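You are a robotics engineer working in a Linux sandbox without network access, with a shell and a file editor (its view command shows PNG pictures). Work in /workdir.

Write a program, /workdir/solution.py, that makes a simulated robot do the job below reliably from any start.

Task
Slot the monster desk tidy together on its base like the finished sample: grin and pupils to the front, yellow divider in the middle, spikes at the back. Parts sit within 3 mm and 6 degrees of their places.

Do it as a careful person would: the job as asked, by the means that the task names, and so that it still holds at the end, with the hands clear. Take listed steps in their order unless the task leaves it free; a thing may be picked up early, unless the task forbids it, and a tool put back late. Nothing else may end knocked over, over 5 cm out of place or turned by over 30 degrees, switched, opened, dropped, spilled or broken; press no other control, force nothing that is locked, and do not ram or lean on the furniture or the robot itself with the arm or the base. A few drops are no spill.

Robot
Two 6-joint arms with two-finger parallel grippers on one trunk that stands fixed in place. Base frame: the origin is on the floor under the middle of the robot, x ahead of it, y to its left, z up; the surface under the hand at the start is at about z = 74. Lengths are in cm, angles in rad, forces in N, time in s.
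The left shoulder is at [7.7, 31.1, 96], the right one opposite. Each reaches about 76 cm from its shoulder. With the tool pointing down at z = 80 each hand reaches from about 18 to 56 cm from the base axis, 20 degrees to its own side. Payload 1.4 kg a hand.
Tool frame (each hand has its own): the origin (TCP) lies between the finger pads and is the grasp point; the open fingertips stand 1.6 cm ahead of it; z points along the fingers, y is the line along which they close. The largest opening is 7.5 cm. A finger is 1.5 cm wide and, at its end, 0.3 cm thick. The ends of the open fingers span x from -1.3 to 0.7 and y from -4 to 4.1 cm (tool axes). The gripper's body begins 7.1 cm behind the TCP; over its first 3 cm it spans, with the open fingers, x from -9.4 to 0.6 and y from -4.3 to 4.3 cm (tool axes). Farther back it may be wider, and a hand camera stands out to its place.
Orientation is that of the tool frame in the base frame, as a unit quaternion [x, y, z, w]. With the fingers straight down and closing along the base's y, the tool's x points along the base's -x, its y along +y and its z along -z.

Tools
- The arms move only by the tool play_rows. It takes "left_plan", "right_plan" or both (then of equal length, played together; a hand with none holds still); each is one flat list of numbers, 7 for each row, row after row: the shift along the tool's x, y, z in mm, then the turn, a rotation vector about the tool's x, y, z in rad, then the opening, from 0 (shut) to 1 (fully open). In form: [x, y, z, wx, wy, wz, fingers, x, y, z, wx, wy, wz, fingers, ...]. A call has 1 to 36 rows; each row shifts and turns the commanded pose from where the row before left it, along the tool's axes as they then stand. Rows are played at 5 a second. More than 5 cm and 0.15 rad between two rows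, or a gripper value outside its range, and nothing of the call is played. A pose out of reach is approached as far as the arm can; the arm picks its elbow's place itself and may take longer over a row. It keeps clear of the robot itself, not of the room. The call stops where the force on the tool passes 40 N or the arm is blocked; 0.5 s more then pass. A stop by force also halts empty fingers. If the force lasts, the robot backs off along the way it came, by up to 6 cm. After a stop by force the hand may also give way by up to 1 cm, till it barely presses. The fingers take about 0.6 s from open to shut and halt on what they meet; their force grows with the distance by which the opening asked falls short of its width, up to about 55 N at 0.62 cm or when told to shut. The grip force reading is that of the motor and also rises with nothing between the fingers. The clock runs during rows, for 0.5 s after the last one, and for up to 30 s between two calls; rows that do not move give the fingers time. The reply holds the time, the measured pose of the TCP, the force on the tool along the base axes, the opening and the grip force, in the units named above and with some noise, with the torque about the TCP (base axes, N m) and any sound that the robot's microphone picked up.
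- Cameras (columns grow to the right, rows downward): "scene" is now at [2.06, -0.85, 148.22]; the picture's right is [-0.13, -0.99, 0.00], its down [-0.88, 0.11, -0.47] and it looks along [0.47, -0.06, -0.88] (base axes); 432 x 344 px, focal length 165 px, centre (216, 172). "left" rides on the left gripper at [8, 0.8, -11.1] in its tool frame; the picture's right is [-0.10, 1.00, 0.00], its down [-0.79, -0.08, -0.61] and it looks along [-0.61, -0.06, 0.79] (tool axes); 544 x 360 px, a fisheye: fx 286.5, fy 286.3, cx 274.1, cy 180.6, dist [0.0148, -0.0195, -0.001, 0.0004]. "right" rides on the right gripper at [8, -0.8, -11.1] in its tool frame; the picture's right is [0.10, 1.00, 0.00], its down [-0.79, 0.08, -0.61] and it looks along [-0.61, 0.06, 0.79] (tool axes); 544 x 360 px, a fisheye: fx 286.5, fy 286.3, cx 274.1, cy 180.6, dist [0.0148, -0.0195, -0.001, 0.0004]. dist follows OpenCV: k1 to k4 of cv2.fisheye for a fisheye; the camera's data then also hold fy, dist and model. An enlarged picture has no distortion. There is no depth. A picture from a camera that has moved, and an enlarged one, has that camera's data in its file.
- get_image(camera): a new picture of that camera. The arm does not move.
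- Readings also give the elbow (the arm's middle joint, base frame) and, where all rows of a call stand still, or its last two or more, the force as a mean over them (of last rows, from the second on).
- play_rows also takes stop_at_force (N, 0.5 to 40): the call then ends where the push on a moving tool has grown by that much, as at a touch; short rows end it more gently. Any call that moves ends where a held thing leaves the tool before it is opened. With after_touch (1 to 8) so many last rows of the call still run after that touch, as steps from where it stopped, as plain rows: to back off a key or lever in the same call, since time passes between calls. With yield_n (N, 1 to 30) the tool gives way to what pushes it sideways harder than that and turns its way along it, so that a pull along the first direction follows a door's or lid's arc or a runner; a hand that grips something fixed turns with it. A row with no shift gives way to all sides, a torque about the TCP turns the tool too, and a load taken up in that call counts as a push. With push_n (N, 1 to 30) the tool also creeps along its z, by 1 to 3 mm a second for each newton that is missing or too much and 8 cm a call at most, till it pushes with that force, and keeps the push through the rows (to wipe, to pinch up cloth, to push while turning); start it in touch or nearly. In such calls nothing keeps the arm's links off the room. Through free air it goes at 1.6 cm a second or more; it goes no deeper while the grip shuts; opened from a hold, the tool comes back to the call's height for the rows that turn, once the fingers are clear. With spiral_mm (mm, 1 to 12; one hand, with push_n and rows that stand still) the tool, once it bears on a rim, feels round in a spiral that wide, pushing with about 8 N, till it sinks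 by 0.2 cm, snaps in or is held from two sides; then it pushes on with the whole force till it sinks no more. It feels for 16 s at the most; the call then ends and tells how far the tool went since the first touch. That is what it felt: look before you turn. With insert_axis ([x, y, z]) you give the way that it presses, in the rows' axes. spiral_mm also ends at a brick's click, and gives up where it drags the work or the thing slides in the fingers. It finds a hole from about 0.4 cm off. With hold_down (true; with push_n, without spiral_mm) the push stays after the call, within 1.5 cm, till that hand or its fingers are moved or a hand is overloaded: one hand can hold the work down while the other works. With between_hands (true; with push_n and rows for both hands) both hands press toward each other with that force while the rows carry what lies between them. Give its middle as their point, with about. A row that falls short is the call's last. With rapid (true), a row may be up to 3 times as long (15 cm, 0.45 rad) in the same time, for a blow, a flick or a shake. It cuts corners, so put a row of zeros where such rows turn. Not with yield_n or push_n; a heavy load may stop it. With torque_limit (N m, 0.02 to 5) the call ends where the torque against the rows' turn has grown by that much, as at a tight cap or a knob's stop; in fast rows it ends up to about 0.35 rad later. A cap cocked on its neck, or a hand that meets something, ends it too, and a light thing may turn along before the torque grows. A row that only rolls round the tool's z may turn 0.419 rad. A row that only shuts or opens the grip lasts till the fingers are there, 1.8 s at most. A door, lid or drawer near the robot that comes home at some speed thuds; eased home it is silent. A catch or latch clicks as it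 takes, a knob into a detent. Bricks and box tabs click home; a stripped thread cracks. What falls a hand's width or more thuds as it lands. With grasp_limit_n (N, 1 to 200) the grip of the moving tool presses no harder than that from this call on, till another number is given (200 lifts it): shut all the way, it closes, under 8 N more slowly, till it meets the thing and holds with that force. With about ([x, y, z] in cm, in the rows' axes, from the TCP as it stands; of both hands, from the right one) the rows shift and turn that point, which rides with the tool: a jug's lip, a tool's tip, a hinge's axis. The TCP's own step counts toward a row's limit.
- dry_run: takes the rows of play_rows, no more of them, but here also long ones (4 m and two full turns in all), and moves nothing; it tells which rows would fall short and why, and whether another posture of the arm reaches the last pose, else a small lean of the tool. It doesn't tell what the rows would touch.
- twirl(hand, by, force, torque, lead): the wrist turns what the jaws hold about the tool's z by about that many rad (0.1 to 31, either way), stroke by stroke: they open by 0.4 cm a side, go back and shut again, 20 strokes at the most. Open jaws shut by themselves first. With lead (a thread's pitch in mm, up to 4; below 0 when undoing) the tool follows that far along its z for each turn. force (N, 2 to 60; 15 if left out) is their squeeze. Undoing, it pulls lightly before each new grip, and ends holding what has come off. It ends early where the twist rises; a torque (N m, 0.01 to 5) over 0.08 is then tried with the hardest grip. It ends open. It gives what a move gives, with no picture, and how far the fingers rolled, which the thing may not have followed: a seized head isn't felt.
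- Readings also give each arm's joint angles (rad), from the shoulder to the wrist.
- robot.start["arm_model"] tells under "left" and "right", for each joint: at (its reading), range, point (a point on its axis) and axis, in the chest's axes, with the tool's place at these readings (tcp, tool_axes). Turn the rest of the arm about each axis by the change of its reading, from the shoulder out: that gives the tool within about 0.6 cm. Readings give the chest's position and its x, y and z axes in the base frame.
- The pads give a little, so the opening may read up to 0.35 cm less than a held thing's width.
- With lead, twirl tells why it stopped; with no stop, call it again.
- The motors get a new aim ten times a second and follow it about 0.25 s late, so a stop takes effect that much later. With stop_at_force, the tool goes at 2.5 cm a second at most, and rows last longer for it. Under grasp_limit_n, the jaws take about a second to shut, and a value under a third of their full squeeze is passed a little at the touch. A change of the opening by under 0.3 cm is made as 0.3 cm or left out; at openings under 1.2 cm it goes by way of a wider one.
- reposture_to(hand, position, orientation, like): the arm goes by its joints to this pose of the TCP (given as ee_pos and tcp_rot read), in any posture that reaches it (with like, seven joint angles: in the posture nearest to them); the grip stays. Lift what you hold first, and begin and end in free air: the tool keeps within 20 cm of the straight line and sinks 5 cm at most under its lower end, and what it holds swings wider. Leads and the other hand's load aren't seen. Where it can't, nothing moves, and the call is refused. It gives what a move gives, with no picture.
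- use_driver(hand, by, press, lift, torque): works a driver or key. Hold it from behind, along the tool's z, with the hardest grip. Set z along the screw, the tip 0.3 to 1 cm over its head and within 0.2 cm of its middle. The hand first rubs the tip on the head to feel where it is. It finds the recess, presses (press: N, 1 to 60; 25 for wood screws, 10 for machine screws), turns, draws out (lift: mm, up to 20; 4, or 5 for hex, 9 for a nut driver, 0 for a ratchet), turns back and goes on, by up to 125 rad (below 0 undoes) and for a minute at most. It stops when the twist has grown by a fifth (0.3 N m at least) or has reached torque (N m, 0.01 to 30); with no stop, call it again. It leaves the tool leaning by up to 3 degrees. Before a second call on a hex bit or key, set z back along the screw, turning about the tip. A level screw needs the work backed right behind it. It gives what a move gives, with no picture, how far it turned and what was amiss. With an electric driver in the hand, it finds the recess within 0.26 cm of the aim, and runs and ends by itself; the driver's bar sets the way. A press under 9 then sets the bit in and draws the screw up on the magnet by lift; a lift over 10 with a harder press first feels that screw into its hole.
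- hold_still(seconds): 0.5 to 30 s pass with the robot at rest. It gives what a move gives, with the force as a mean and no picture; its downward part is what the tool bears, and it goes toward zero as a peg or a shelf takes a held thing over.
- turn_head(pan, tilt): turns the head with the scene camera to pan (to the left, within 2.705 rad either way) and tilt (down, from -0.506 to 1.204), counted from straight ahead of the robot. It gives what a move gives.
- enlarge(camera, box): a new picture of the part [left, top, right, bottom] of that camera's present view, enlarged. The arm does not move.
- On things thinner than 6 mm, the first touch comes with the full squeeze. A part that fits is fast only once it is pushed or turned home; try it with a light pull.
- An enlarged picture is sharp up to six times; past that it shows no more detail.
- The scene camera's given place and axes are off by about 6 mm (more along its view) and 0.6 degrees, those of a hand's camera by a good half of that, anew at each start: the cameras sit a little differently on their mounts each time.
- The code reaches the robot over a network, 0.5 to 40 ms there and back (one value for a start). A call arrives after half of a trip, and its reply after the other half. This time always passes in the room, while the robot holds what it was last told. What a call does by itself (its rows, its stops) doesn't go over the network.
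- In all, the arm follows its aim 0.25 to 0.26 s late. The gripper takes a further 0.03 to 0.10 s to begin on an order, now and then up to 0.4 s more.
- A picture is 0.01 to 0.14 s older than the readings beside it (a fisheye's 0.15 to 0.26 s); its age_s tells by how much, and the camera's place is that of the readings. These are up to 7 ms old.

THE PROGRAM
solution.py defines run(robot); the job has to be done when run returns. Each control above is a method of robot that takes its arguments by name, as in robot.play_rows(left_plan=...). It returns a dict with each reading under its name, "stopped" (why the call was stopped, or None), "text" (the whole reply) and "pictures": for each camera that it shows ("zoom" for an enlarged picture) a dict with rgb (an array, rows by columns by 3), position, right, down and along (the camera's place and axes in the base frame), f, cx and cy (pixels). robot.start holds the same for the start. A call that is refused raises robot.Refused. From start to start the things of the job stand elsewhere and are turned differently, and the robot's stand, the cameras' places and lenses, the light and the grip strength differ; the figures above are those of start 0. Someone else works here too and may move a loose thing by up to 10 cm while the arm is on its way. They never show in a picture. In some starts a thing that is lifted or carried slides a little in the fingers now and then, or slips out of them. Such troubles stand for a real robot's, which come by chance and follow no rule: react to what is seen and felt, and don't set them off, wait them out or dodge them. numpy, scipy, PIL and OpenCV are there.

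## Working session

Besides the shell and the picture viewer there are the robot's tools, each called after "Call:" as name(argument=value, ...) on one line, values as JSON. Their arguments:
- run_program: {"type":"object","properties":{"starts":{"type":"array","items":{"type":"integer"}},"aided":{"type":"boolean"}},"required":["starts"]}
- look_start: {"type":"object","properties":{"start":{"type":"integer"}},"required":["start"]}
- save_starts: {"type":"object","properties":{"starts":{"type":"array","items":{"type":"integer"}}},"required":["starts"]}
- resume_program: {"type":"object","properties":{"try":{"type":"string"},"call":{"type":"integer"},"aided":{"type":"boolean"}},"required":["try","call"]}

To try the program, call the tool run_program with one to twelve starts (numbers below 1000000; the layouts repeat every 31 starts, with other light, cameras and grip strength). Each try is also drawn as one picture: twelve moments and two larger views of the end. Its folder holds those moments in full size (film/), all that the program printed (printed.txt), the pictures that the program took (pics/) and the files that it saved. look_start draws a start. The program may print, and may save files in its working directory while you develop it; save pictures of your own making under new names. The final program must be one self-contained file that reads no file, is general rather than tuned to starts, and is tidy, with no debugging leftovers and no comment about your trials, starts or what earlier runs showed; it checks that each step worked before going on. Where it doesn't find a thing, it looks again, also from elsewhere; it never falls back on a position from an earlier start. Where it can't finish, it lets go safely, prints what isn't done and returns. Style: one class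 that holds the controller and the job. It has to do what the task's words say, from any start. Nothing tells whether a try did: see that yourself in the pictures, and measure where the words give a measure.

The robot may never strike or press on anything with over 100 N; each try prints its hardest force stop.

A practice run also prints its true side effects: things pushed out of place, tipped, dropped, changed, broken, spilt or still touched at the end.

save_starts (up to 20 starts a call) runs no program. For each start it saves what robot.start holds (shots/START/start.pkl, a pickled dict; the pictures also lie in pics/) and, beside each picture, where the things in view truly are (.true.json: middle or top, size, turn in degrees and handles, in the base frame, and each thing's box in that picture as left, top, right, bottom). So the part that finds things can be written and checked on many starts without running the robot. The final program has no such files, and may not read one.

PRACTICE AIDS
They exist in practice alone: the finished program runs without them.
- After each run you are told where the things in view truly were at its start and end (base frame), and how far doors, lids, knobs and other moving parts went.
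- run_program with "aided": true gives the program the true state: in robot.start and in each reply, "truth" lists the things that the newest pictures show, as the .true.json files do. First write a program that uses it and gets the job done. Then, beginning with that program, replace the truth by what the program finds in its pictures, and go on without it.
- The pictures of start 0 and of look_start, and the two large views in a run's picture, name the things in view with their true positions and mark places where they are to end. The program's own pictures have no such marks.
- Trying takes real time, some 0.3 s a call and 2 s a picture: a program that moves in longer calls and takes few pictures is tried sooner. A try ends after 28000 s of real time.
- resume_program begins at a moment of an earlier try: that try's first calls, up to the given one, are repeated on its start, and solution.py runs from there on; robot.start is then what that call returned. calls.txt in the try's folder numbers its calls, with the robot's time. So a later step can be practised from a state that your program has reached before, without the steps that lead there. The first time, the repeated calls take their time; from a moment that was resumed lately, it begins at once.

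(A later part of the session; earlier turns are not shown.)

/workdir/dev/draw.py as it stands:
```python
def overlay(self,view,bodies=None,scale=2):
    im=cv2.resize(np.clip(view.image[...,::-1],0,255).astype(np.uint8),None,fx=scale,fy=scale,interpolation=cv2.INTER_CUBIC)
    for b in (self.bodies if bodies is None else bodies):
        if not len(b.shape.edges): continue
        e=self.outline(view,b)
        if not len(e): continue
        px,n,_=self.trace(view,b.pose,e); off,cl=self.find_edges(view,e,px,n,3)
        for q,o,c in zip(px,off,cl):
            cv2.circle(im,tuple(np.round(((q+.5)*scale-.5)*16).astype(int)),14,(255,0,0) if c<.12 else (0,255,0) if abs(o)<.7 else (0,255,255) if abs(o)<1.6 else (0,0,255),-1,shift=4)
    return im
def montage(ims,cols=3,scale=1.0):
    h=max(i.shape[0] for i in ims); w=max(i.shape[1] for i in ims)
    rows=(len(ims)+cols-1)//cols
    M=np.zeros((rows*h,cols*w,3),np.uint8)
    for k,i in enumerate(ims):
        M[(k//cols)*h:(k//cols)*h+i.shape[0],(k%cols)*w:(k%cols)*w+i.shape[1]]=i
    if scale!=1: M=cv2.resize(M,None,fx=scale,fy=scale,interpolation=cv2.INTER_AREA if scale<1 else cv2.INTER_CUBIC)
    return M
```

```bash
cd /workdir; cat src/50_motion.py src/60_plan.py
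```

```text
    # ---------------------------------------------------------------- moving

    def play(self, hand, path=(), opening=None, still=0, **options):
        """Moves an arm by the steps between its reading and these joint readings."""
        arm = self.arms[hand]
        arm.opening = arm.opening if opening is None else opening
        fingers, pose, rows = np.clip(arm.opening / MAX_OPENING, 0, 1), arm.reading, []
        for goal in arm_chain(hand, np.reshape(path, (-1, 6)))[0]:
            step, pose = gap(np.eye(4), inverse(pose) @ goal), goal
            count = int(max(length(step[:3]) / 4.8, length(step[3:]) / 0.145)) + 1
            step /= count
            rows += [[*10 * step[:3] @ turn(i * step[3:])[:3, :3], *step[3:], fingers]
                     for i in range(count)]
        rows += [[0] * 6 + [fingers]] * still
        for first in range(0, len(rows), 36):
            plan = {hand + "_plan": np.ravel(rows[first:first + 36]).tolist()}
            if self.read(self.robot.play_rows(**plan, **options))["stopped"]:
                return False
        return True

    def move(self, hand, path):
        """Plays a path and makes sure that nothing was met or lost on it."""
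        arm, load, free = self.arms[hand], self.load(hand), self.play(hand, path, still=1)
        if not free:
            self.play(hand, still=4)
        if load and arm.width < 0.25:
            self.forget(load)
            raise Trouble(f"the {load.kind} slipped out of the {hand} hand")
        if not free or length(gap(arm.reading, arm_chain(hand, path[-1])[0])[:3]) > 3.5:
            raise Trouble(f"the {hand} hand was stopped on its way")

    def line(self, hand, goal, pitch=0.7):
        """The joint readings along a straight way to a tool pose."""
        start = self.tool(hand)
        step = gap(start, goal)
        count = int(max(length(step[:3]) / pitch, length(step[3:]) / 0.06)) + 1
        tools = [stepped(start, share * step) for share in np.arange(1, count + 1) / count]
        angles, slack = self.solve(hand, np.array(tools))
        if slack.min() < -0.03:
            raise Trouble(f"the {hand} hand cannot reach its goal")
        return angles

    def steer(self, hand, goal, tolerance=0.1, tries=3):
        """Brings the tool to a nearby pose, going by the readings; returns what is left."""
        for attempt in range(tries + 1):
            error = gap(self.tool(hand), goal)
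            left = max(length(error[:3]), 8 * length(error[3:]))
            if left < tolerance or attempt == tries:
                return left
            self.move(hand, self.line(hand, goal))

    @staticmethod
    def distances(points, radii, bodies, limit=4.0):
        """For sets of balls, how far each set stays from the bodies, up to a limit."""
        least = np.full(len(points), limit)
        low, high = points.min(axis=1), points.max(axis=1)
        for body in bodies:
            middle = place(body.pose, body.shape.middle)
            sets = np.flatnonzero(length(np.clip(middle, low, high) - middle)
                                  < body.shape.radius + radii.max() + limit)
            local = place(inverse(body.pose), points[sets])
            apart = np.maximum(body.shape.low - local, local - body.shape.high).max(axis=-1) - radii
            which, ball = np.nonzero(apart < least[sets, None])
            for piece in body.shape.solids if len(which) else ():
                height = (local[which, ball] @ piece.planes[:, :3].T + piece.planes[:, 3]).max(axis=1)
                np.minimum.at(least, sets[which], height - radii[ball])
        return least

    def clearance(self, hand, angles, opening, bodies, others=None, load=None):
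        """How far an arm at these joint readings keeps from bodies and from the robot."""
        true = angles + self.estimate[self.arms[hand].slot[:6]]
        tools = self.trunk(hand) @ arm_chain(hand, true)[0]
        probes, balls = gripper_probes(round(opening, 1)), arm_balls(hand, angles)
        if load:
            points = place(inverse(self.tool(hand)) @ load.pose, skin(load.shape.solids, 1.0))
            probes = np.vstack([probes, np.c_[points, np.zeros(len(points))]])
        gaps = [self.distances(place(tools, probes[:, :3]), probes[:, 3], bodies),
                self.distances(balls[:, 6:11], np.full(5, LINK_RADIUS), bodies),
                (length(np.maximum(balls[..., ::2] - PLATFORM_EDGE, 0)) - BALL_RADII).min(axis=1),
                (length(balls[..., :2] - (NECK_X, 0)) - BALL_RADII).min(axis=1) - NECK_RADIUS,
                (length(balls[:, 11:, None] - balls[:, None, :4]) - HAND_BALLS[:, 3:] - 6.0).min(axis=(1, 2))]
        for other in [self.arms[OTHER[hand]].angles] if others is None else others:
            gaps.append(room_between(balls, arm_balls(OTHER[hand], other[None])[0], KEEP_OUT))
        return np.min(gaps, axis=0)

    def route(self, hand, goal, effort=400):
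        """A free path of joint readings to the goal, or None; it is grown from both ends."""
        arm, load = self.arms[hand], self.load(hand)
        bodies, ends = self.besides(load) + [self.arms[OTHER[hand]].gripper], np.array([arm.angles, goal])
        margins = self.clearance(hand, ends, arm.width, bodies, load=load)
        margins = np.minimum(margins - 0.15, 0.7 * margins)
        spots = arm_chain(hand, ends)[0][:, :3, 3]

        def leg(start, end):
            return np.linspace(start, end, int(np.abs((end - start) * JOINT_PACE).max()) + 2)[1:]

        def free(start, end, care):
            path = leg(start, end)
            away = length(arm_chain(hand, path)[0][:, None, :3, 3] - spots)
            needed = np.minimum((margins + 0.2 * care * np.maximum(away - 1, 0)).min(axis=1), 2 * care)
            parts = [part for part in np.array_split(np.arange(len(path)), 3) if len(part)]
            return all((self.clearance(hand, path[part], arm.width, bodies, load=load)
                        > needed[part]).all() for part in parts)

        trees = [[[end]] for end in ends]
        for count in range(effort):
            tree, others, care = trees[count % 2], trees[1 - count % 2], 1 - count / 700
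            branch = tree[self.random.integers(len(tree)) * (self.random.random() < 0.6)]
            if count:
                wildness = min(count / 40, 1) * self.random.random()
                lift = self.random.uniform(2, 10) * (Z + wildness * self.random.normal(size=3))
                stop = arm_angles(hand, shift(*lift) @ arm_chain(hand, branch[-1])[0])[0]
                stop += self.random.normal(0, 0.25 * wildness, 6)
                stop = np.clip(stop, *(JOINT_RANGE + (0.03, -0.03)).T)
                if arm_angles(hand, arm_chain(hand, stop)[0])[1] < 0 or not free(branch[-1], stop, care):
                    continue
                branch = branch + [stop]
                tree.append(branch)
            other = others[self.random.integers(len(others))]
            if free(branch[-1], other[-1], care):
                stops = (branch + other[::-1])[::1 - count % 2 * 2]
                legs = [leg(start, end) for start, end in zip(stops, stops[1:])]
                return np.vstack([np.vstack([way[:3], way[3:-3:2], way[3:][-3:], way[-1:]])
                                  for way in legs])
        return None

    def withdraw(self, hand):
        """Draws a hand that is among things straight out from them."""
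        load, tool = self.load(hand), self.tool(hand)
        angles, slack = self.solve(hand, np.array([
            shift(z=way) @ tool if load else self.backed_off(tool, way) for way in np.arange(0, 12, 0.7)]))
        clear = self.clearance(hand, angles, self.arms[hand].width, self.besides(load), [], load) > 0.6
        count = np.argmax(clear | (slack < 0))
        if count:
            self.move(hand, angles[1:count + 1])

    def travel(self, hand, goal):
        """Takes the tool to a pose by a free path."""
        angles = self.solve(hand, goal)[0]
        if np.abs(angles - self.arms[hand].angles).max() > 0.03:
            self.withdraw(hand)
            path = self.route(hand, angles)
            if path is None:
                raise Trouble(f"the {hand} hand has no free way")
            self.move(hand, path)

    def park(self, hand):
        if length(self.tool(hand)[:3, 3] - PARKING[hand]) > 4:
            self.travel(hand, shift(*PARKING[hand]) @ TOOL_DOWN)

    # ---------------------------------------------------------------- looking

    def hand_view(self, hand, points, least=200):
        """A hand camera's picture, enlarged round these points."""
        lens = self.arms[hand].lens
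        size = np.array(lens["rgb"].shape[1::-1])
        local = place(inverse(self.tool(hand) @ self.eyepoint(hand)), points)
        angles = np.arctan2(length(local[:, :2]), local[:, 2])
        pixels = (lens["cx"], lens["cy"]) + lens["f"] * angles[:, None] * unit(local[:, :2])
        pixels = np.clip(pixels, (50, 0), size - (50, 0))
        low, high = pixels.min(axis=0), pixels.max(axis=0)
        half = np.clip((high - low).max() + 30, least, size[1]) / 2
        middle = np.clip((low + high) / 2, half, size - half)
        box = np.clip(np.round([middle - half, middle + half]), 0, size)
        zoom = self.read(self.robot.enlarge(camera=hand, box=box.ravel().tolist()))["pictures"]["zoom"]
        return self.make_view(hand, zoom["rgb"], zoom["f"], (zoom["cx"], zoom["cy"]))

    def observe(self, view, focus=None):
        """Folds a view into the estimate; tells whether the body in focus is there.

        Should that body not fit, it is sought in a wider range.
        """
        bodies, before = self.named("eye") + self.landmarks(), self.snapshot()
        self.fit(view, bodies)
        sure = [body for body in bodies if len(body.spots) < 20 or body.support > 0.35]
        if len(sure) < len(bodies):
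            self.restore(before, view)
            self.fit(view, sure)
        if focus is None or focus.support > 0.6:
            return True
        count, support, after = len(focus.spots), focus.support, self.snapshot()
        for scale in (1, 3):
            self.restore(before, view)
            self.fit(view, [body for body in sure if body is not focus])
            self.unsettle(focus, 0.35 * scale, 3.5 * scale)
            self.fit(view, [focus])
            if focus.support > max(support + 0.3, 0.65) and len(focus.spots) > 0.6 * count:
                return True
        self.restore(after, view)
        focus.support = support
        return support > 0.3

    def unsettle(self, body, cm, degrees):
        """Allows for a body having slid between the fingers, or on what it rests on."""
        if body.holder:
            closing = np.abs(body.pose[:3, :3].T @ self.tool(body.holder)[:3, 1])
            self.loosen(body.slot, doubt(cm * (1.05 - closing), degrees * (0.1 + closing)))
        else:
            self.loosen(body.slot, self.resting(cm, degrees, 0.4 * cm, 0.7 * degrees)(body.pose))

    def assembly(self):
        """The base and what stands on it."""
        return [body for body in self.named("base", "eye", *PANEL_COLOURS)
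                if not body.holder and length(gap(self.base.pose, body.pose)[:2]) < 6.5]

    def jostle(self, cm, degrees):
        """Allows for the assembly having been pushed, and for unbraced sides having tipped."""
        rates = np.zeros((len(self.estimate), 6))
        for body in self.assembly():
            rates[body.slot] = adjoint(inverse(body.pose) @ self.base.pose)
            if body.kind == "side" and not self.occupant("divider"):
                self.loosen(body.slot, doubt(0, (degrees, 0, 0)))
        self.covariance += rates * doubt((cm, cm, 0), (0, 0, degrees)) ** 2 @ rates.T

    def look(self, hand, body, *more, seeking=True):
        corners = np.vstack([place(part.pose, part.shape.box.corners) for part in (body, *more)])
        return self.observe(self.hand_view(hand, corners), body if seeking else None)

    def way_to_view(self, hand, points, towards, distances=(24, 29, 37, 46), others=None, margin=2.5):
        """A path to where the camera sees the points from near a given direction, or None."""
        arm, load, spot = self.arms[hand], self.load(hand), points.mean(axis=0)
        headings, pitches = np.meshgrid(np.arange(24) * np.pi / 12, np.arange(18, 85, 13) * DEGREE)
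        outward, sideways = arm_plane(headings.ravel())
        sights = link(np.pi / 2 + pitches.ravel(), outward)
        cameras = np.array([frame(side, np.cross(sight, side), sight, spot)
                            for sight, side in zip(sights, sideways)])
        mounts = np.array([shift(z=-distance) @ turn(Z * roll * np.pi / 6) @ turn(-X * aim * DEGREE)
                           @ inverse(self.eyepoint(hand)) for distance in distances
                           for roll in range(12) for aim in (10, 20)])
        tools = (cameras[:, None] @ mounts).reshape(-1, 4, 4)
        angles, slack = self.solve(hand, tools)
        turned = np.arccos(np.clip(-sights @ unit(np.array(towards)).T, -1, 1)).min(axis=1)
        costs = np.repeat(turned, len(mounts)) + 0.06 * length(angles - arm.angles)
        costs += np.tile(0.015 * length(mounts[:, :3, 3]), len(cameras))
        order = [i for i in np.argsort(costs) if slack[i] > 0.25]
        screens, found, tries = self.besides(load) + [self.arms[OTHER[hand]].gripper], [], 0
        riders = [(body.shape, inverse(self.tool(hand)) @ body.pose) for body in (arm.gripper, load) if body]
        for first in range(0, len(order), 50):
            batch = np.array(order[first:first + 50])
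            for i in batch[self.clearance(hand, angles[batch], arm.width, screens, others, load) > margin]:
                own = [Record(shape=outer, pose=tools[i] @ pose) for outer, pose in riders]
                camera = (tools[i] @ self.eyepoint(hand))[:3, 3]
                found.append((costs[i] + 2 * self.hidden(points, camera, screens + own).mean(), i))
            while found and (len(found) > 120 or min(found)[0] < costs[batch[-1]] or len(batch) < 50):
                best, tries = min(found)[1], tries + 1
                path = self.route(hand, angles[best], 60)
                if path is not None or tries > 8:
                    return path
                found = [entry for entry in found if length(angles[entry[1]] - angles[best]) > 0.5]
        return None

    # ---------------------------------------------------------------- planning
    # A part goes from station to station. Each station has a cost for each hand and grasp.

    @staticmethod
    def backed_off(tools, distance=4.5):
        """The tool poses from which these are approached: from above, then along the fingers."""
        closing, ahead, tools = tools[..., :3, 1], tools[..., :3, 2], tools.copy()
        upward, straight = Z - closing[..., 2:] * closing, min(distance, 2.0)
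        tools[..., :3, 3] += (distance - straight) * unit(upward - ahead) - straight * ahead
        return tools

    @staticmethod
    def holds(grasps, taking=False):
        """The tool's poses in a part's axes while it takes the part, or once it carries it."""
        return np.array([turn(X * grasp.lean, grasp.pose[:3, 3]) @ grasp.pose
                         if taking and grasp.lean else grasp.pose for grasp in grasps])

    def present_grasp(self, body):
        """The number of the grasp that is most like the way in which a part is held."""
        errors = self.holds(GRASPS[body.kind]) - inverse(body.pose) @ self.tool(body.holder)
        return ((errors * (5, 5, 5, 1)) ** 2).sum(axis=(1, 2)).argmin()

    def station(self, body, pose, rise, action=None):
        """A pose at which a part is left by this action or, without one, is taken."""
        tools, costs = pose @ self.holds(GRASPS[body.kind], taking=not action), []
        corners = np.array([(x, y, z) for x, z in ((-9.6, -5.2), (10.5, -9.7)) for y in (-4, 4)])
        headroom = place(tools, corners)[..., 2].min(axis=1) - TABLE_Z
        for hand in HANDS:
            slack = self.solve(hand, np.array([tools, shift(z=rise) @ tools, self.backed_off(tools)]))[1]
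            slack = (slack + [[0], [0.02], [0.04]]).min(axis=0)
            cost = (6 * np.maximum(0.2 - slack, 0) + 50 * np.maximum(0.08 - slack, 0)
                    + 0.12 * np.maximum(6 - headroom, 0) + self.setbacks * self.random.random(len(tools)))
            costs.append(np.where((slack > 0.03) & (headroom > 0), cost, np.inf))
        return Record(pose=pose, tools=tools, costs=np.array(costs), checked=set(), action=action,
                      taker=None)

    @staticmethod
    def in_hand(body, side, index):
        """The station of a part that one hand holds by this grasp."""
        costs = np.full((2, len(GRASPS[body.kind])), np.inf)
        costs[side, index] = 0
        return Record(costs=costs, checked={(side, index)})

    def origin(self, body):
        if body.holder:
            return self.in_hand(body, list(HANDS).index(body.holder), self.present_grasp(body))
        return self.station(body, body.pose, LIFT)

    def is_free(self, body, station, side, index):
        """Whether a grasp at a station was checked before; if not, it gets its full cost now."""
        if (side, index) in station.checked:
            return True
        station.checked.add((side, index))
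        hand, grasp = list(HANDS)[side], GRASPS[body.kind][index]
        if station.taker:
            if self.meeting(body, hand, grasp.pose, station.taker) is None:
                station.costs[side, index] = np.inf
            return False
        tools = np.array([self.backed_off(station.tools[index], back) for back in (0, 1.5, 3, 4.5)])
        least, own = (self.clearance(hand, self.solve(hand, tools)[0], grasp.opening, bodies, []).min()
                      for bodies in (self.besides(body), [Record(shape=body.shape, pose=station.pose)]))
        clear = min(least, own) > (0.1 if grasp.firm else -0.15)
        station.costs[side, index] += 1.5 * max(0.6 - least, 0) if clear else np.inf
        return False

    def free_spots(self, body, count):
        """Places on the board with room round them and within good reach."""
        grid = np.stack(np.meshgrid(np.arange(-37, 38, 2), np.arange(-12, 13, 2), [0]), -1)
        spots = place(self.board.pose, grid.reshape(-1, 3))
        others = [other for other in self.besides(body) if other.kind not in FURNITURE]
        room = self.distances(spots[:, None] + 1.5 * Z, np.zeros(1), others, 11.0)
        reach = np.min([np.abs(length(spots - SHOULDER * (1, side, 1)) - 40) for side in (1, -1)], axis=0)
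        merit, chosen = room - 0.25 * reach, []
        for _ in range(count):
            chosen.append(spots[merit.argmax()])
            merit[length(spots - chosen[-1]) < 14] = -np.inf
        return chosen

    def stopovers(self, body):
        """Pairs of stations at which a part can be set down and taken anew.

        An eye may be let go at a slant, from which it settles by itself.
        """
        pairs, slants = [], np.array([0, 9, -9, 18, -18] if body.kind == "eye" else [0]) * DEGREE
        for spot, way in itertools.product(self.free_spots(body, 3), STEADY_RESTS):
            for rest in self.headings(way, 30):
                rest = self.grounded(body, shift(*spot) @ rest, BOARD_Z)
                taken = self.station(body, rest, LIFT)
                for slant in slants:
                    pose = self.grounded(body, rest @ turn(X * slant), BOARD_Z)
                    left = self.station(body, pose, LIFT, functools.partial(self.set_down, pose, rest))
                    left.costs += 3.0 - 0.5 * rest[2, 2] + 5 * abs(slant)
                    pairs.append((left, taken))
        return pairs

    def relays(self, body):
        """Pairs of stations at which one hand passes a panel to the other."""
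        grasps, pairs = GRASPS[body.kind], []
        balls = place(self.holds(grasps), HAND_BALLS[:, :3])
        for index, grasp in enumerate(grasps):
            if grasp.firm and not grasp.lean:
                room = room_between(balls, balls[index], HAND_BALLS[:, 3])
                for side in (0, 1):
                    costs = np.full((2, len(grasps)), np.inf)
                    costs[side, room > 1] = 2.5 + 0.5 * np.maximum(3 - room[room > 1], 0)
                    pairs.append((Record(costs=costs, checked=set(), taker=grasp,
                                         action=functools.partial(self.hand_over, grasp)),
                                  self.in_hand(body, 1 - side, index)))
        return pairs

    def meeting(self, body, giver, hold, grasp):
        """A pose in the air at which a held panel can be taken by the other hand, or None."""
        poses = np.tile(np.eye(4), (4000, 1, 1))
        poses[:, :3, :3] = Rotation.from_quat(self.random.normal(size=(len(poses), 4))).as_matrix()
        poses[:, :3, 3] = self.random.uniform((30, -10, 94), (48, 10, 106), (len(poses), 3))
        poses = poses @ shift(*-body.shape.middle)
        angles, slack, merit = {}, 0.35, 0
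        for hand, tools in ((giver, poses @ hold), (OTHER[giver], poses @ grasp.pose)):
            angles[hand], margin = self.solve(hand, np.array([tools, self.backed_off(tools)]))
            slack, merit = np.minimum(slack, margin.min(axis=0)), merit - 0.1 * tools[:, 2, 2]
        for i in [i for i in np.argsort(-slack - merit) if slack[i] > 0.12][:20]:
            if all(self.clearance(hand, angles[hand][:, i], grasp.opening, self.besides(body),
                                  angles[OTHER[hand]][:1, i]).min() > 0.8 for hand in HANDS):
                return poses[i]
        return None

    def cheapest(self, body, start, ends, stops=()):
        """The cost and the first move of the cheapest chain of up to four moves."""
        effort = np.array([[np.inf if self.load(hand) and body.holder != hand else 0] for hand in HANDS])
        effort = effort + [grasp.cost for grasp in GRASPS[body.kind]]

        def best(taken, onward):
            costs = taken.costs + onward.costs
            side, index = divmod(costs.argmin(), costs.shape[1])
            end, later = onward.choices[onward.which[side, index]]
            return costs[side, index], [(taken, end, side, index), *later]

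        for _ in range(1500):
            choices, costs = [(end, []) for end in ends], [end.costs for end in ends]
            for level in range(4 if stops else 1):
                onward = Record(choices=choices[:], costs=np.min(costs, 0) + effort,
                                which=np.argmin(costs, 0))
                del choices[len(ends):], costs[len(ends):]
                for left, taken in stops if level < 3 else ():
                    cost, chain = best(taken, onward)
                    if np.isfinite(cost):
                        choices.append((left, chain))
                        costs.append(left.costs + cost)
            cost, chain = best(start, onward)
            if np.isinf(cost):
                break
            if all([self.is_free(body, station, side, index)
                    for *stations, side, index in chain for station in stations]):
                _, end, side, index = chain[0]
                return Record(cost=cost, body=body, hand=list(HANDS)[side], action=end.action,
                              grasp=GRASPS[body.kind][index])
        return Record(cost=np.inf)

    def plan(self, body, seat):
        """The next move that brings a part nearer to its seat."""
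        start = self.origin(body)
        ends = [self.station(body, self.seat_pose(seat) @ way, JOINTS[body.kind][0][0] + 2.5,
                             functools.partial(self.insert, seat, way)) for way in self.ways_round(body)]
        for end in ends:
            end.costs[:, [not grasp.firm for grasp in GRASPS[body.kind]]] = np.inf
        move = self.cheapest(body, start, ends)
        if move.cost > 4:
            stops = self.stopovers(body) if body.kind == "eye" else self.relays(body)
            move = self.cheapest(body, start, ends, stops)
        return move

    @staticmethod
    def ways_round(body):
        return [np.eye(4)] if body.kind in ("face", "eye") else [np.eye(4), HALF_TURN]

    def seat_pose(self, seat):
        """Where a seat is, going by the base and by how the parts that bear it stand."""
        kind, pose = SEATS[seat]
        bearers = [self.misfit(name).sway for name in JOINTS[kind][1]]
        drift = np.mean(bearers, axis=0) if bearers else np.zeros(3)
        return shift(*np.clip(drift[:2], -0.5, 0.5)) @ self.base.pose @ pose

    def misfit(self, seat):
        """The part nearest to a seat, how far its top is off, and its errors in place and angle.

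        A part cannot sink through its seat, so half a centimetre of that counts as an error of sight.
        """
        kind, pose = SEATS[seat]
        pose, results = self.base.pose @ pose, [Record(body=None, sway=np.zeros(3), distance=np.inf)]
        for body in self.named(kind):
            error = place(body.pose - pose, body.shape.middle)
            home = max((pose @ way for way in self.ways_round(body)),
                       key=lambda home: home[:3, 0] @ body.pose[:3, 0])
            results.append(Record(
                body=body, home=home, sway=place(body.pose - pose, Z * body.shape.high[2]),
                distance=length(error - Z * np.clip(error[2], -0.5, 0)),
                angle=length(gap(home, body.pose)[3:])))
        return min(results, key=lambda result: result.distance)

    def occupant(self, seat):
        fit = self.misfit(seat)
        return fit.body if fit.distance < 0.28 and fit.angle < 4 * DEGREE and not fit.body.holder else None

    def loose(self, kind):
        seated = [self.occupant(seat) for seat in SEATS]
        return [body for body in self.named(kind) if not any(body is other for other in seated)]
```

```bash
cd /workdir; cat src/70_job.py src/90_tail.py
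```

```text
    # ---------------------------------------------------------------- handling

    def approach(self, hand, body, grasp):
        """Brings the open fingers round a part, looking again on the way."""
        hold = self.holds([grasp], taking=True)[0]
        self.play(hand, opening=grasp.opening, still=1)
        self.travel(hand, self.backed_off(body.pose @ hold))
        for back in (4.5, 2.9) if grasp.firm else (4.5, 2.0, 0.9):
            self.steer(hand, self.backed_off(body.pose @ hold, back), min(0.2, back / 14), 2)
            if not self.look(hand, body):
                if not body.holder:
                    self.examine(body)
                raise Trouble(f"the {body.kind} is not where it was")
        self.steer(hand, self.backed_off(body.pose @ hold, back), back / 12, 3)
        if self.steer(hand, body.pose @ hold, 0.12, 3) > 0.7:
            raise Trouble(f"the {hand} hand cannot get at the {body.kind}")

    def take(self, hand, body, grasp):
        """Picks a part up, or takes it from the other hand.

        A leaning pinch pulls the soft arm aside and cocks the panel in its stand. It is kept
        light, and the hand is brought back before it lifts.
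        """
        self.approach(hand, body, grasp)
        pose, tool = body.pose, self.tool(hand)
        self.play(hand, opening=0, still=6, grasp_limit_n=LIGHT_GRIP if grasp.lean else GRIP_FORCE)
        if abs(self.arms[hand].width - grasp.width + 0.1) > 0.35 + 2 * abs(grasp.lean):
            self.play(hand, opening=grasp.opening, still=3)
            self.unsettle(body, 0.3, 3.0)
            raise Trouble(f"the {hand} hand missed the {body.kind}")
        if body.holder:
            self.release(body, self.centred(hand, pose, grasp), doubt(0.05, 0.5), hand)
            self.unsettle(body, 0.15, 1.5)
            return
        if grasp.lean:
            self.steer(hand, tool, 0.35, 2)
        self.assume(body, self.centred(hand, pose, grasp), doubt(0.04, 0.4 if grasp.firm else 1.5), hand)
        self.unsettle(body, 0.15, 1.4)
        if self.steer(hand, shift(z=LIFT) @ tool, 0.6, 3) > 1.5:
            self.release(body, pose, doubt(0.3, 4.0))
            self.examine(body)
            raise Trouble(f"the {body.kind} sticks")
        if grasp.lean:
            self.play(hand, still=5, grasp_limit_n=GRIP_FORCE)

    def centred(self, hand, pose, grasp):
        """A part's pose once the fingers have squared it up between their pads."""
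        tool = self.tool(hand)
        closing = (pose @ grasp.pose)[:3, 1]
        pose = turn(np.cross(closing, tool[:3, 1]), tool[:3, 3]) @ pose
        return shift(*tool[:3, 1] * ((tool - pose @ grasp.pose)[:3, 3] @ tool[:3, 1])) @ pose

    def carrier(self, body, pose):
        """The tool pose at which a held part has this pose."""
        return pose @ inverse(body.pose) @ self.tool(body.holder)

    def watch(self, body, cameras):
        """Sees how the held part stands now; it may have slid since the last look.

        The holding hand sees it edge on, so a watching hand has the say on where it has slid to.
        """
        for hand in cameras:
            if hand != body.holder:
                self.unsettle(body, 0.1, 0.7)
            self.look(hand, body, self.base, seeking=hand != body.holder or len(cameras) == 1)

    def post_watcher(self, body, goal, height):
        """Brings the other hand's camera to face the held part; returns the cameras to go by."""
        hand, other = body.holder, OTHER[body.holder]
        tools = [self.carrier(body, shift(z=z) @ goal) for z in (0, height / 2, height)]
        angles = self.solve(hand, np.array(tools + [self.backed_off(tools[0])]))[0]
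        points = np.vstack([place(shift(z=height / 2) @ goal, skin([body.shape.box], 2.5)),
                            place(self.base.pose, self.base.shape.box.corners + 0.1 * Z)])
        across = unit(self.carrier(body, goal)[:3, 1] * (1, 1, 0))
        path = self.way_to_view(other, points, [0.6 * Z + across, 0.6 * Z - across], others=angles)
        if path is None:
            return [hand]
        self.move(other, path)
        return [other, hand]

    def lower(self, body, goal, mouths, cameras):
        """Lowers the held part step by step till it bears on something; returns its height.

        The goal is asked for anew at each step. Above the mouth of a joint the part waits
        till it is lined up. The soft arm presses by as much as it lags behind its orders;
        that strain is taken out at the end, or the hand would spring as it lets go.
        """
        arm, hand, lag, waits = self.arms[body.holder], body.holder, 0.0, 0
        feet, strain = body.shape.box.corners * (1, 0, 0), np.zeros(6)
        for _ in range(50):
            height = body.pose[2, 3] - goal()[2, 3]
            pressed = lag > PRESS * (1 if np.abs(height - np.r_[mouths, 0]).min() < 0.45 else 2)
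            if pressed or cameras and height < -0.8:
                break
            error = length(place(shift(z=height) @ goal() - body.pose, feet) * (1, 1, 0.3)).max()
            ahead = [height - mouth for mouth in mouths if mouth < height + 0.2]
            step = np.clip(0.45 * ahead[0], 0.35, 2.0) if ahead else np.clip(height, 0.6, 2.0)
            if ahead and 0.15 < ahead[0] < 0.7 and error > 0.13 and waits < 4 and cameras:
                step, waits = 0.05, waits + 1
            elif step > 0.5:
                waits = 0
            level = arm.reading[2, 3]
            path = self.line(hand, self.carrier(body, shift(z=height - step) @ goal()))
            self.move(hand, path)
            short, sunk = gap(arm_chain(hand, path[-1])[0], arm.reading), level - arm.reading[2, 3]
            lag = max(short[2] + (lag if sunk < 0.3 else min(lag, 0.2)), 0)
            if height - sunk < mouths[0] + 0.25 or lag > 0.8:
                strain = strain + short
                self.jostle(0.02 + 0.1 * lag, 0.1 + 0.4 * lag)
            near = any(0 < height - sunk - mouth < 1.5 for mouth in mouths)
            self.watch(body, cameras if near else cameras[:1])
        self.play(hand, self.line(hand, stepped(self.tool(hand), EASING * strain)), still=1)
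        return height

    def release(self, body, pose, doubts, taker=None):
        """Lets a part go, which then settles near this pose, and draws the hand back."""
        hand, grasp = body.holder, GRASPS[body.kind][self.present_grasp(body)]
        self.play(hand, opening=self.arms[hand].width + 0.45, still=3)
        if grasp.firm:
            self.play(hand, opening=grasp.opening + 1.5 * (body.kind == "side"), still=2)
        self.assume(body, pose, doubts, taker)
        self.move(hand, self.line(hand, self.backed_off(self.tool(hand))))

    def draw_near(self, side, seat_pose):
        """Slides a base that is hard to reach towards the robot by its first, still held, side."""
        hand, ways = side.holder, np.arange(0.1, MAX_DRAG, 0.2)
        points = place(self.base.pose, skin(self.base.shape.solids, 1.0)) - ways[:, None, None] * X
        others = [body for body in self.besides(side) if body.kind not in ("base", *FURNITURE)]
        free = self.distances(points, np.zeros(points.shape[1]), others) > 1.5
        way, grip = ways[np.logical_and.accumulate(free)].max(initial=0), inverse(side.pose) @ self.base.pose
        self.steer(hand, shift(-way) @ self.tool(hand), 0.6, 1)
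        self.assume(self.base, side.pose @ grip, self.resting(0.3, 2, 0.05, 0.3)(self.base.pose))
        self.look(hand, self.base)
        self.steer(hand, self.carrier(side, seat_pose()), 0.15, 2)

    def insert(self, seat, way, body):
        """Puts the held part into its seat."""
        hand, (mouths, bearers) = body.holder, JOINTS[body.kind]

        def goal():
            return self.seat_pose(seat) @ way

        hover = mouths[0] + 3.0
        if length(gap(body.pose, goal())[:2]) > 2:
            self.look(hand, body)
            self.travel(hand, self.carrier(body, shift(z=hover) @ goal()))
        cameras = self.post_watcher(body, goal(), hover)
        self.unsettle(body, 0.3, 2.0)
        self.watch(body, cameras)
        for _ in range(5):
            if self.base.support < 0.3 and len(self.base.spots) > 60 or not all(map(self.occupant, bearers)):
                raise Trouble(f"what should bear the {body.kind} is out of place")
            if -0.8 < self.lower(body, goal, mouths, cameras) < 0.15 * (1 + mouths[-1]):
                break
            self.move(hand, self.line(hand, shift(z=2.5) @ self.tool(hand)))
            self.jostle(0.15, 1.0)
            for bearer in bearers:
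                self.look(hand, self.misfit(bearer).body)
            self.watch(body, cameras[::-1])
        else:
            if body.kind == "eye":
                self.put_away(body)
            raise Trouble(f"the {body.kind} does not go in")
        if self.base.pose[0, 3] > HANDY_X and len(self.assembly()) == 1:
            self.draw_near(body, goal)
        self.release(body, body.pose, doubt(0.12, (4.0 if body.kind == "side" else 1.5, 1.5, 1.5)))
        seen = [self.look(camera, body) and body.support > 0.55 for camera in cameras]
        if not all(seen):
            self.examine(body)
        self.check(seat)

    def check(self, seat):
        """Whether a seat is filled; a part that seems to be a little off gets two more looks."""
        for _ in range(2):
            fit = self.misfit(seat)
            if fit.distance < 1.5 and not fit.body.holder and not self.occupant(seat):
                self.examine(fit.body)
        if self.occupant(seat):
            self.fasten(self.occupant(seat), self.misfit(seat).home, SEATED_DOUBT)
        return bool(self.occupant(seat))

    def set_down(self, pose, rest, body):
        """Leaves the held part on the board at a pose, from which it settles into its rest."""
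        hand = body.holder
        self.look(hand, body)
        self.travel(hand, self.carrier(body, shift(z=LIFT) @ pose))
        self.lower(body, lambda: pose, (0.3,), [])
        self.release(body, rest, self.resting(0.4, 5, 0.05, 1.5)(rest))
        self.look(hand, body)
        self.examine(body)

    def hand_over(self, grasp, body):
        """Passes the held panel to the other hand, which takes it by this grasp."""
        giver = body.holder
        self.look(giver, body)
        pose = self.meeting(body, giver, inverse(body.pose) @ self.tool(giver), grasp)
        if pose is None:
            raise Trouble("the hands cannot meet")
        self.travel(giver, self.carrier(body, pose))
        self.unsettle(body, 0.2, 2.0)
        self.look(giver, body)
        self.take(OTHER[giver], body, grasp)

    def carry_out(self, moves):
        """Makes the cheapest of these moves; tells whether there was a possible one."""
        move = min(moves, key=lambda move: move.cost, default=Record(cost=np.inf))
        if np.isinf(move.cost):
            return False
        self.park(OTHER[move.hand])
        if not move.body.holder:
            self.take(move.hand, move.body, move.grasp)
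        move.action(move.body)
        return True

    def put_away(self, body):
        """Leaves a part on a free spot of the board, if that can be done."""
        ends = [left for left, _ in self.stopovers(body)]
        self.carry_out([self.cheapest(body, self.origin(body), ends)])

    # ---------------------------------------------------------------- the job

    def survey(self):
        """Looks the table over with the head and checks what is known; returns that view."""
        for hand in sorted(HANDS, key=lambda hand: bool(self.load(hand))):
            self.park(hand)
        self.read(self.robot.turn_head(pan=0.0, tilt=1.05))
        view = self.head_view(WORK_AREA[:3, 3], (64, 124))
        if self.base:
            self.follow_base(view)
            self.review(view)
        else:
            self.find_set_up(view)
        return view

    def calibrate(self, hand):
        """Learns an arm's errors from a view of the base and of its own fingertips."""
        points = place(self.base.pose, 1.2 * self.base.shape.box.corners + Z)
        path = self.way_to_view(hand, points, [(-1, HANDS[hand], 1.6)], margin=3.9)
        if path is not None:
            self.move(hand, path)
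        view = self.hand_view(hand, points, 360)
        self.observe(view)
        self.fit(view, [self.arms[hand].gripper])
        self.park(hand)

    def seek(self, kind):
        """Looks for missing parts where the head sees a hint of them, then all over."""
        sweep = [(x, y, 1) for x in (0, 18, -18, 36, -36) for y in (11, -9)]
        self.look_for(kind, [*self.hints(self.survey(), kind)[:4], *place(self.board.pose, sweep)])

    def advance(self, seat):
        """Makes one move towards filling a seat."""
        kind = SEATS[seat][0]
        if self.check(seat):
            return
        if self.missing(kind):
            self.seek(kind)
        fit = self.misfit(seat)
        bodies = [fit.body] if fit.distance < 3 else self.loose(kind)
        if not self.carry_out([self.plan(body, seat) for body in bodies]):
            for body in filter(None, map(self.load, HANDS)):
                self.put_away(body)
            raise Trouble(f"no {kind} can be brought to its place")

    def shut_in(self, eye):
        """Whether an eye will be hard to fetch once the panels are in their seats."""
        bodies = self.bodies
        self.bodies = [body for body in bodies if body.kind not in PANEL_COLOURS] + [
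            Record(kind=kind, shape=SHAPES[kind], pose=self.base.pose @ pose, holder=None)
            for kind, pose in SEATS.values() if kind != "eye"]
        cost, self.bodies = self.plan(eye, "left eye").cost, bodies
        return cost > 12

    def fetch_eyes(self):
        """Brings eyes out from behind the base while that can still be done."""
        for eye in self.loose("eye"):
            if eye.pose[0, 3] > self.base.pose[0, 3] and self.shut_in(eye):
                self.put_away(eye)

    def confirm(self):
        """Checks the finished tidy from the front, once from each side."""
        points = place(self.base.pose, SHAPES["sample"].box.corners)
        for side in (1, -1):
            view = self.view_of(points, [self.base.pose[:3, :3] @ (0.5 * side, -1, 1)], 300)
            self.jostle(0.05, 0.3)
            self.review(view)
            for eye in self.named("eye"):
                self.pupil_seen(view, eye)

    def open_seats(self):
        return [seat for seat in SEATS if not self.base or not self.occupant(seat)]

    def work(self):
        """Takes stock, fills the open seats in turn and checks the result."""
        view = self.survey()
        if not self.base:
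            self.find_set_up(self.view_of(place(WORK_AREA, SHAPES["board"].box.corners), [Z], 360))
        if not self.base:
            raise Trouble("the base was not found")
        spots = self.hints(view, "eye")[:3]
        if not self.calibrated:
            for hand in HANDS:
                self.calibrate(hand)
            self.calibrated = True
        self.look_for("eye", spots)
        if self.missing("eye"):
            self.seek("eye")
        for _ in range(MAX_MOVES):
            if not self.open_seats():
                self.confirm()
            if not self.open_seats():
                return
            seat = self.open_seats()[0]
            if SEATS[seat][0] != "eye" and not any(map(self.load, HANDS)):
                self.fetch_eyes()
            self.advance(seat)
            if self.occupant(seat):
                self.setbacks = 0
        raise Trouble("the parts do not stay in their places")

    def run(self):
        """Does the job, starting afresh after each setback, and leaves the hands empty and clear."""
        troubles = (Trouble, self.robot.Refused, np.linalg.LinAlgError)
        for _ in range(MAX_ATTEMPTS):
            try:
                self.work()
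                break
            except troubles as trouble:
                print(f"Setback: {trouble}.")
                self.setbacks += 1
        for hand in HANDS:
            with contextlib.suppress(*troubles):
                if self.load(hand):
                    self.put_away(self.load(hand))
            with contextlib.suppress(*troubles):
                self.park(hand)
        left = self.open_seats()
        print(f"Not done: {', '.join(left)}." if left else "The desk tidy is complete.")


def run(robot):
    DeskTidyJob(robot).run()
```

```bash
cd /workdir; cat dev/harness.py; cat dev/load.py; cat dev/ed.py; cat dev/t47.py; ls runs | tail -8; for r in runs/040_*; do echo $r $(grep -c "ADVANCE divider" $r/log.txt); done
```

```text
import pickle,time,traceback,os
np.set_printoptions(precision=2,suppress=True,linewidth=250)
def mmdeg(g): return np.r_[g[:3]*10,g[3:]/DEGREE]
class Counter:
    def __init__(s,r): s.r=r; s.n=0; s.start=r.start; s.Refused=r.Refused
    def __getattr__(s,k):
        def call(**kw): s.n+=1; return getattr(s.r,k)(**kw)
        return call
class Dev(DeskTidyJob):
    n=0; truth=None; t0=time.time(); pics=True; seen={}
    def log(s,*a):
        with open('log.txt','a') as f: print(f"{s.readings['t']:6.1f} #{s.robot.n}",*a,file=f)
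    def read(s,reply):
        r=super().read(reply)
        if reply.get('truth'):
            s.truth=reply['truth']
            with open('truth.txt','a') as f: print(s.readings['t'],str(s.truth),file=f)
        if reply.get('stopped'): s.log('STOPPED',reply['stopped'],reply['text'][:200].split('\nleft_ee')[0].replace('\n',' '))
        for l in reply.get('text','').split('\n'):
            if 'sound' in l or 'heard' in l or 'thud' in l or 'click' in l: s.log('SOUND',l)
        return r
    def play(s,hand,path=(),opening=None,still=0,**o):
        a=s.arms[hand]; q0=a.angles.copy(); r=super().play(hand,path,opening,still,**o)
        if s.rel is not None and not len(path): s.log('SPRING',mmdeg(gap(s.rel,a.reading)).round(1)); s.rel=None
        with open('raw.pkl','ab') as f: pickle.dump((s.robot.n,hand,q0,np.reshape(path,(-1,6)),a.angles.copy(),s.readings[hand+'_joint angles'],s.readings[hand+'_wrist_force'],bool(s.low)),f)
        return r
    def save(s,view,tag='',bodies=None):
        s.n+=1
        if s.pics:
            im=overlay(s,view,bodies,scale=1); cv2.putText(im,f"{s.n} t{s.readings['t']:.0f} {view.holder} {tag}",(4,34),0,.55,(0,0,255),1); cv2.imwrite(f"o{s.n:03d}.jpg",im)
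    def observe(s,view,focus=None):
        p0=view.pose.copy(); f0=focus.pose.copy() if focus else None
        pre=pickle.dumps(({k:v for k,v in s.__dict__.items() if k not in('robot','low')},view,focus)) if focus else None
        ok=super().observe(view,focus); s.save(view); g=gap(p0,view.pose)
        if focus and (focus.support<0.55 or length(gap(f0,focus.pose)*np.r_[1,1,1,5,5,5])>0.8): open(f'ob{s.n}.pkl','wb').write(pre)
        s.log('    look',s.n,view.holder,f"cam {length(g[:3])*10:.1f}mm {length(g[3:])/DEGREE:.2f}d",' '.join(f"{b.kind[:3]}{'*' if b is focus else ''}:{len(b.spots)}/{b.support:.2f}" for b in s.bodies if b.kind not in('board',) and len(getattr(b,'spots',[]))>5),f"d{mmdeg(gap(np.eye(4),inverse(f0)@focus.pose)).round(1)}" if focus else '','' if ok else 'LOST')
        return ok
    def find_set_up(s,view):
        super().find_set_up(view); s.save(view); s.log('parts',[b.kind for b in s.bodies])
    def work(s):
        try: super().work()
        except Trouble as e: s.log('TROUBLE',e); checkpoint(s); raise
    def advance(s,seat):
        checkpoint(s); s.log('ADVANCE',seat); super().advance(seat)
        s.log('SEATS',' '.join(f"{k}:{m.distance*10:.1f}mm/{m.angle/DEGREE:.1f}d" for k in SEATS for m in [s.misfit(k)] if m.distance<3))
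    def fasten(s,body,pose,doubts):
        s.log('FASTEN',body.kind,mmdeg(gap(np.eye(4),inverse(pose)@body.pose)).round(1)); super().fasten(body,pose,doubts)
    def plan(s,body,seat):
        t=time.process_time(); m=super().plan(body,seat)
        s.log('plan',body.kind,body.holder,body.pose[:3,3].round(1),f"{m.cost:.2f}",*((m.hand,m.grasp.pose[:3,2:].T.ravel(),'w',round(m.grasp.width,1),'lean',round(m.grasp.lean/DEGREE),m.action.func.__name__) if np.isfinite(m.cost) else ()),f"cpu {time.process_time()-t:.1f}"); return m
    def examine(s,body):
        super().examine(body); s.log('EXAMINED',body.kind,place(body.pose,body.shape.middle).round(1),'z',body.pose[:3,2],'y',body.pose[:3,1],'' if any(b is body for b in s.bodies) else 'FORGOTTEN')
    def make_out(s,view,kind,spot):
        t=time.process_time(); pickle.dump(({k:v for k,v in s.__dict__.items() if k not in('robot','low')},view,kind,spot),open(f'mo{s.robot.n}.pkl','wb'))
        b=super().make_out(view,kind,spot); s.save(view); s.log('made out',kind,s.n,b and (b.pose[:3,3].round(1),round(b.support,2)),f"cpu {time.process_time()-t:.1f}"); return b
    def put_away(s,body):
        s.log('PUT AWAY',body.kind); super().put_away(body); s.log('put at',body.pose[:3,3],body.pose[:3,2])
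    def steer(s,hand,goal,tolerance=0.1,tries=3):
        r=super().steer(hand,goal,tolerance,tries); s.log('    steer',hand,f"{r:.2f}/{tolerance:.2f}"); return r
    def take(s,hand,body,grasp):
        super().take(hand,body,grasp); s.log('TAKEN',hand,s.arms[hand].width,s.readings[hand+'_gripper_force'],f'rise {s.arms[hand].reading[2,3]-s.lv:.2f}')
    def approach(s,hand,body,grasp):
        super().approach(hand,body,grasp); s.lv=s.arms[hand].reading[2,3]
    def lower(s,body,goal,mouths,cameras):
        s.low=(body,goal); r=super().lower(body,goal,mouths,cameras); s.low=None; s.log('LOWERED',f"{r*10:.1f}mm",'F',s.readings[body.holder+'_wrist_force'],'now',mmdeg(gap(np.eye(4),inverse(goal())@body.pose)).round(1)); return r
    def release(s,body,pose,doubts,taker=None):
        s.rel=s.arms[body.holder].reading.copy(); super().release(body,pose,doubts,taker)
    low=None; rel=None
    def watch(s,body,cameras):
        super().watch(body,cameras)
        if s.low: s.log('  off',mmdeg(gap(np.eye(4),inverse(s.low[1]())@body.pose)).round(1),'F',s.readings[body.holder+'_wrist_force'],'w',s.arms[body.holder].width)
def checkpoint(j):
    d={k:v for k,v in j.__dict__.items() if k not in('robot','low')}; pickle.dump(d,open(f'ck{j.robot.n}.pkl','wb'))
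def resume(robot,path):
    j=Dev.__new__(Dev); j.__dict__=pickle.load(open(path,'rb')); j.robot=Counter(robot); j.robot.n=int(path.split('ck')[-1][:-4]); return j
def run(robot):
    j=resume(robot,RESUME) if RESUME else Dev(Counter(robot))
    try: experiment(j)
    except Exception: j.log(traceback.format_exc()); print('EXC',traceback.format_exc()[-200:])
    j.log('real',round(time.time()-j.t0),'cpu',round(time.process_time()))
RESUME=None
_ff=Dev.find_flat
def find_flat(s,view,eye):
    pickle.dump(({k:v for k,v in s.__dict__.items() if k not in('robot','low')},view,eye),open(f'ff{s.robot.n}.pkl','wb'))
    p,s0=eye.pose.copy(),eye.support; _ff(s,view,eye); s.save(view)
    s.log('FLAT',s.n,f"{s0:.2f}->{eye.support:.2f} turned {length(gap(p,eye.pose)[3:])/DEGREE:.0f} tilt {np.degrees(np.arccos(eye.pose[2,2])):.0f} yaw {np.degrees(np.arctan2(eye.pose[1,0],eye.pose[0,0])):.0f}",place(eye.pose,eye.shape.middle).round(1),'true',[(t['centre'],t['tilt'],t['yaw']) for t in s.truth or [] if 'eye' in t['name'] and length(np.array(t['centre'])-eye.pose[:3,3])<4])
Dev.find_flat=find_flat
import os; os.environ['OPENBLAS_NUM_THREADS']='1'
import glob,pickle,time,sys
exec(compile(''.join(open(f).read() for f in sorted(glob.glob('/workdir/src/*.py')))+open('/workdir/dev/draw.py').read(),'/workdir/v/all.py','exec'))
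open('/workdir/v/all.py','w').write(''.join(open(f).read() for f in sorted(glob.glob('/workdir/src/*.py')))+open('/workdir/dev/draw.py').read())
np.set_printoptions(precision=2,suppress=True,linewidth=200)
class Fake:
    def __init__(s,n,L):
        s.start=pickle.load(open(f'/workdir/shots/{n}/start.pkl','rb')); s.L=L; s.i=0
    def get_image(s,camera): return {**s.L[0]['state'],'pictures':{'scene':s.L[0]['pic']}}
    def enlarge(s,camera,box):
        s.i=s.i%4+1; return {'pictures':{'zoom':s.L[s.i]['pic']}}
def yaw(P): return np.degrees(np.arctan2(P[1,0],P[0,0]))
def ck(path):
    j=DeskTidyJob.__new__(DeskTidyJob); j.__dict__=pickle.load(open('/workdir/runs/'+path+'.pkl','rb')); j.__dict__.setdefault('base',j.named('base')[0]); j.__dict__.setdefault('board',j.named('board')[0]); j.__dict__.setdefault('setbacks',0); return j
def teleport(j,h,T,w=None):
    a=j.arms[h]; a.angles=j.solve(h,T)[0]; a.reading=arm_chain(h,a.angles)[0]
    if w is not None: a.width=w; a.gripper.shape=gripper_shape(w)
    j.refresh()
def sub(f,a,b,n=1):
    f='/workdir/src/'+[x for x in __import__('os').listdir('/workdir/src') if x.startswith(f)][0]; s=open(f).read(); assert a in s,(f,a); open(f,'w').write(s.replace(a,b,n))
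def redef(name,text):
    """replace a method (with its decorators) by new text"""
    import re,glob
    for f in glob.glob('/workdir/src/*.py'):
        s=open(f).read(); m=re.search(r'^(    @\w+\n)?    def '+name+r'\(',s,re.M)
        if m:
            e=re.search(r'(?<=\n)(    @|    def |    # ----|\S)',s[m.end():]); end=m.end()+e.start() if e else len(s)
            open(f,'w').write(s[:m.start()]+(text.strip('\n')+'\n'+('\n' if e else '') if text else '')+s[end:]); return
    raise KeyError(name)
exec(open('/workdir/dev/load.py').read())
for f in sorted(glob.glob(f'/workdir/runs/{sys.argv[1]}*/ff*.pkl')):
    d,view,eye=pickle.load(open(f,'rb')); j=DeskTidyJob.__new__(DeskTidyJob); j.__dict__=d; view.distances={}
    p=eye.pose.copy(); j.find_flat(view,eye); print(f[14:],f"{eye.support:.2f} {len(eye.spots)} tilt {np.degrees(np.arccos(eye.pose[2,2])):.0f}")
040_start124
040_start127
040_start128
040_start129
040_start131
040_start134
040_start141
040_start148
runs/040_start124 2
runs/040_start127 9
runs/040_start128 3
runs/040_start129 3
runs/040_start131 2
runs/040_start134 8
runs/040_start141 5
runs/040_start148 5
```

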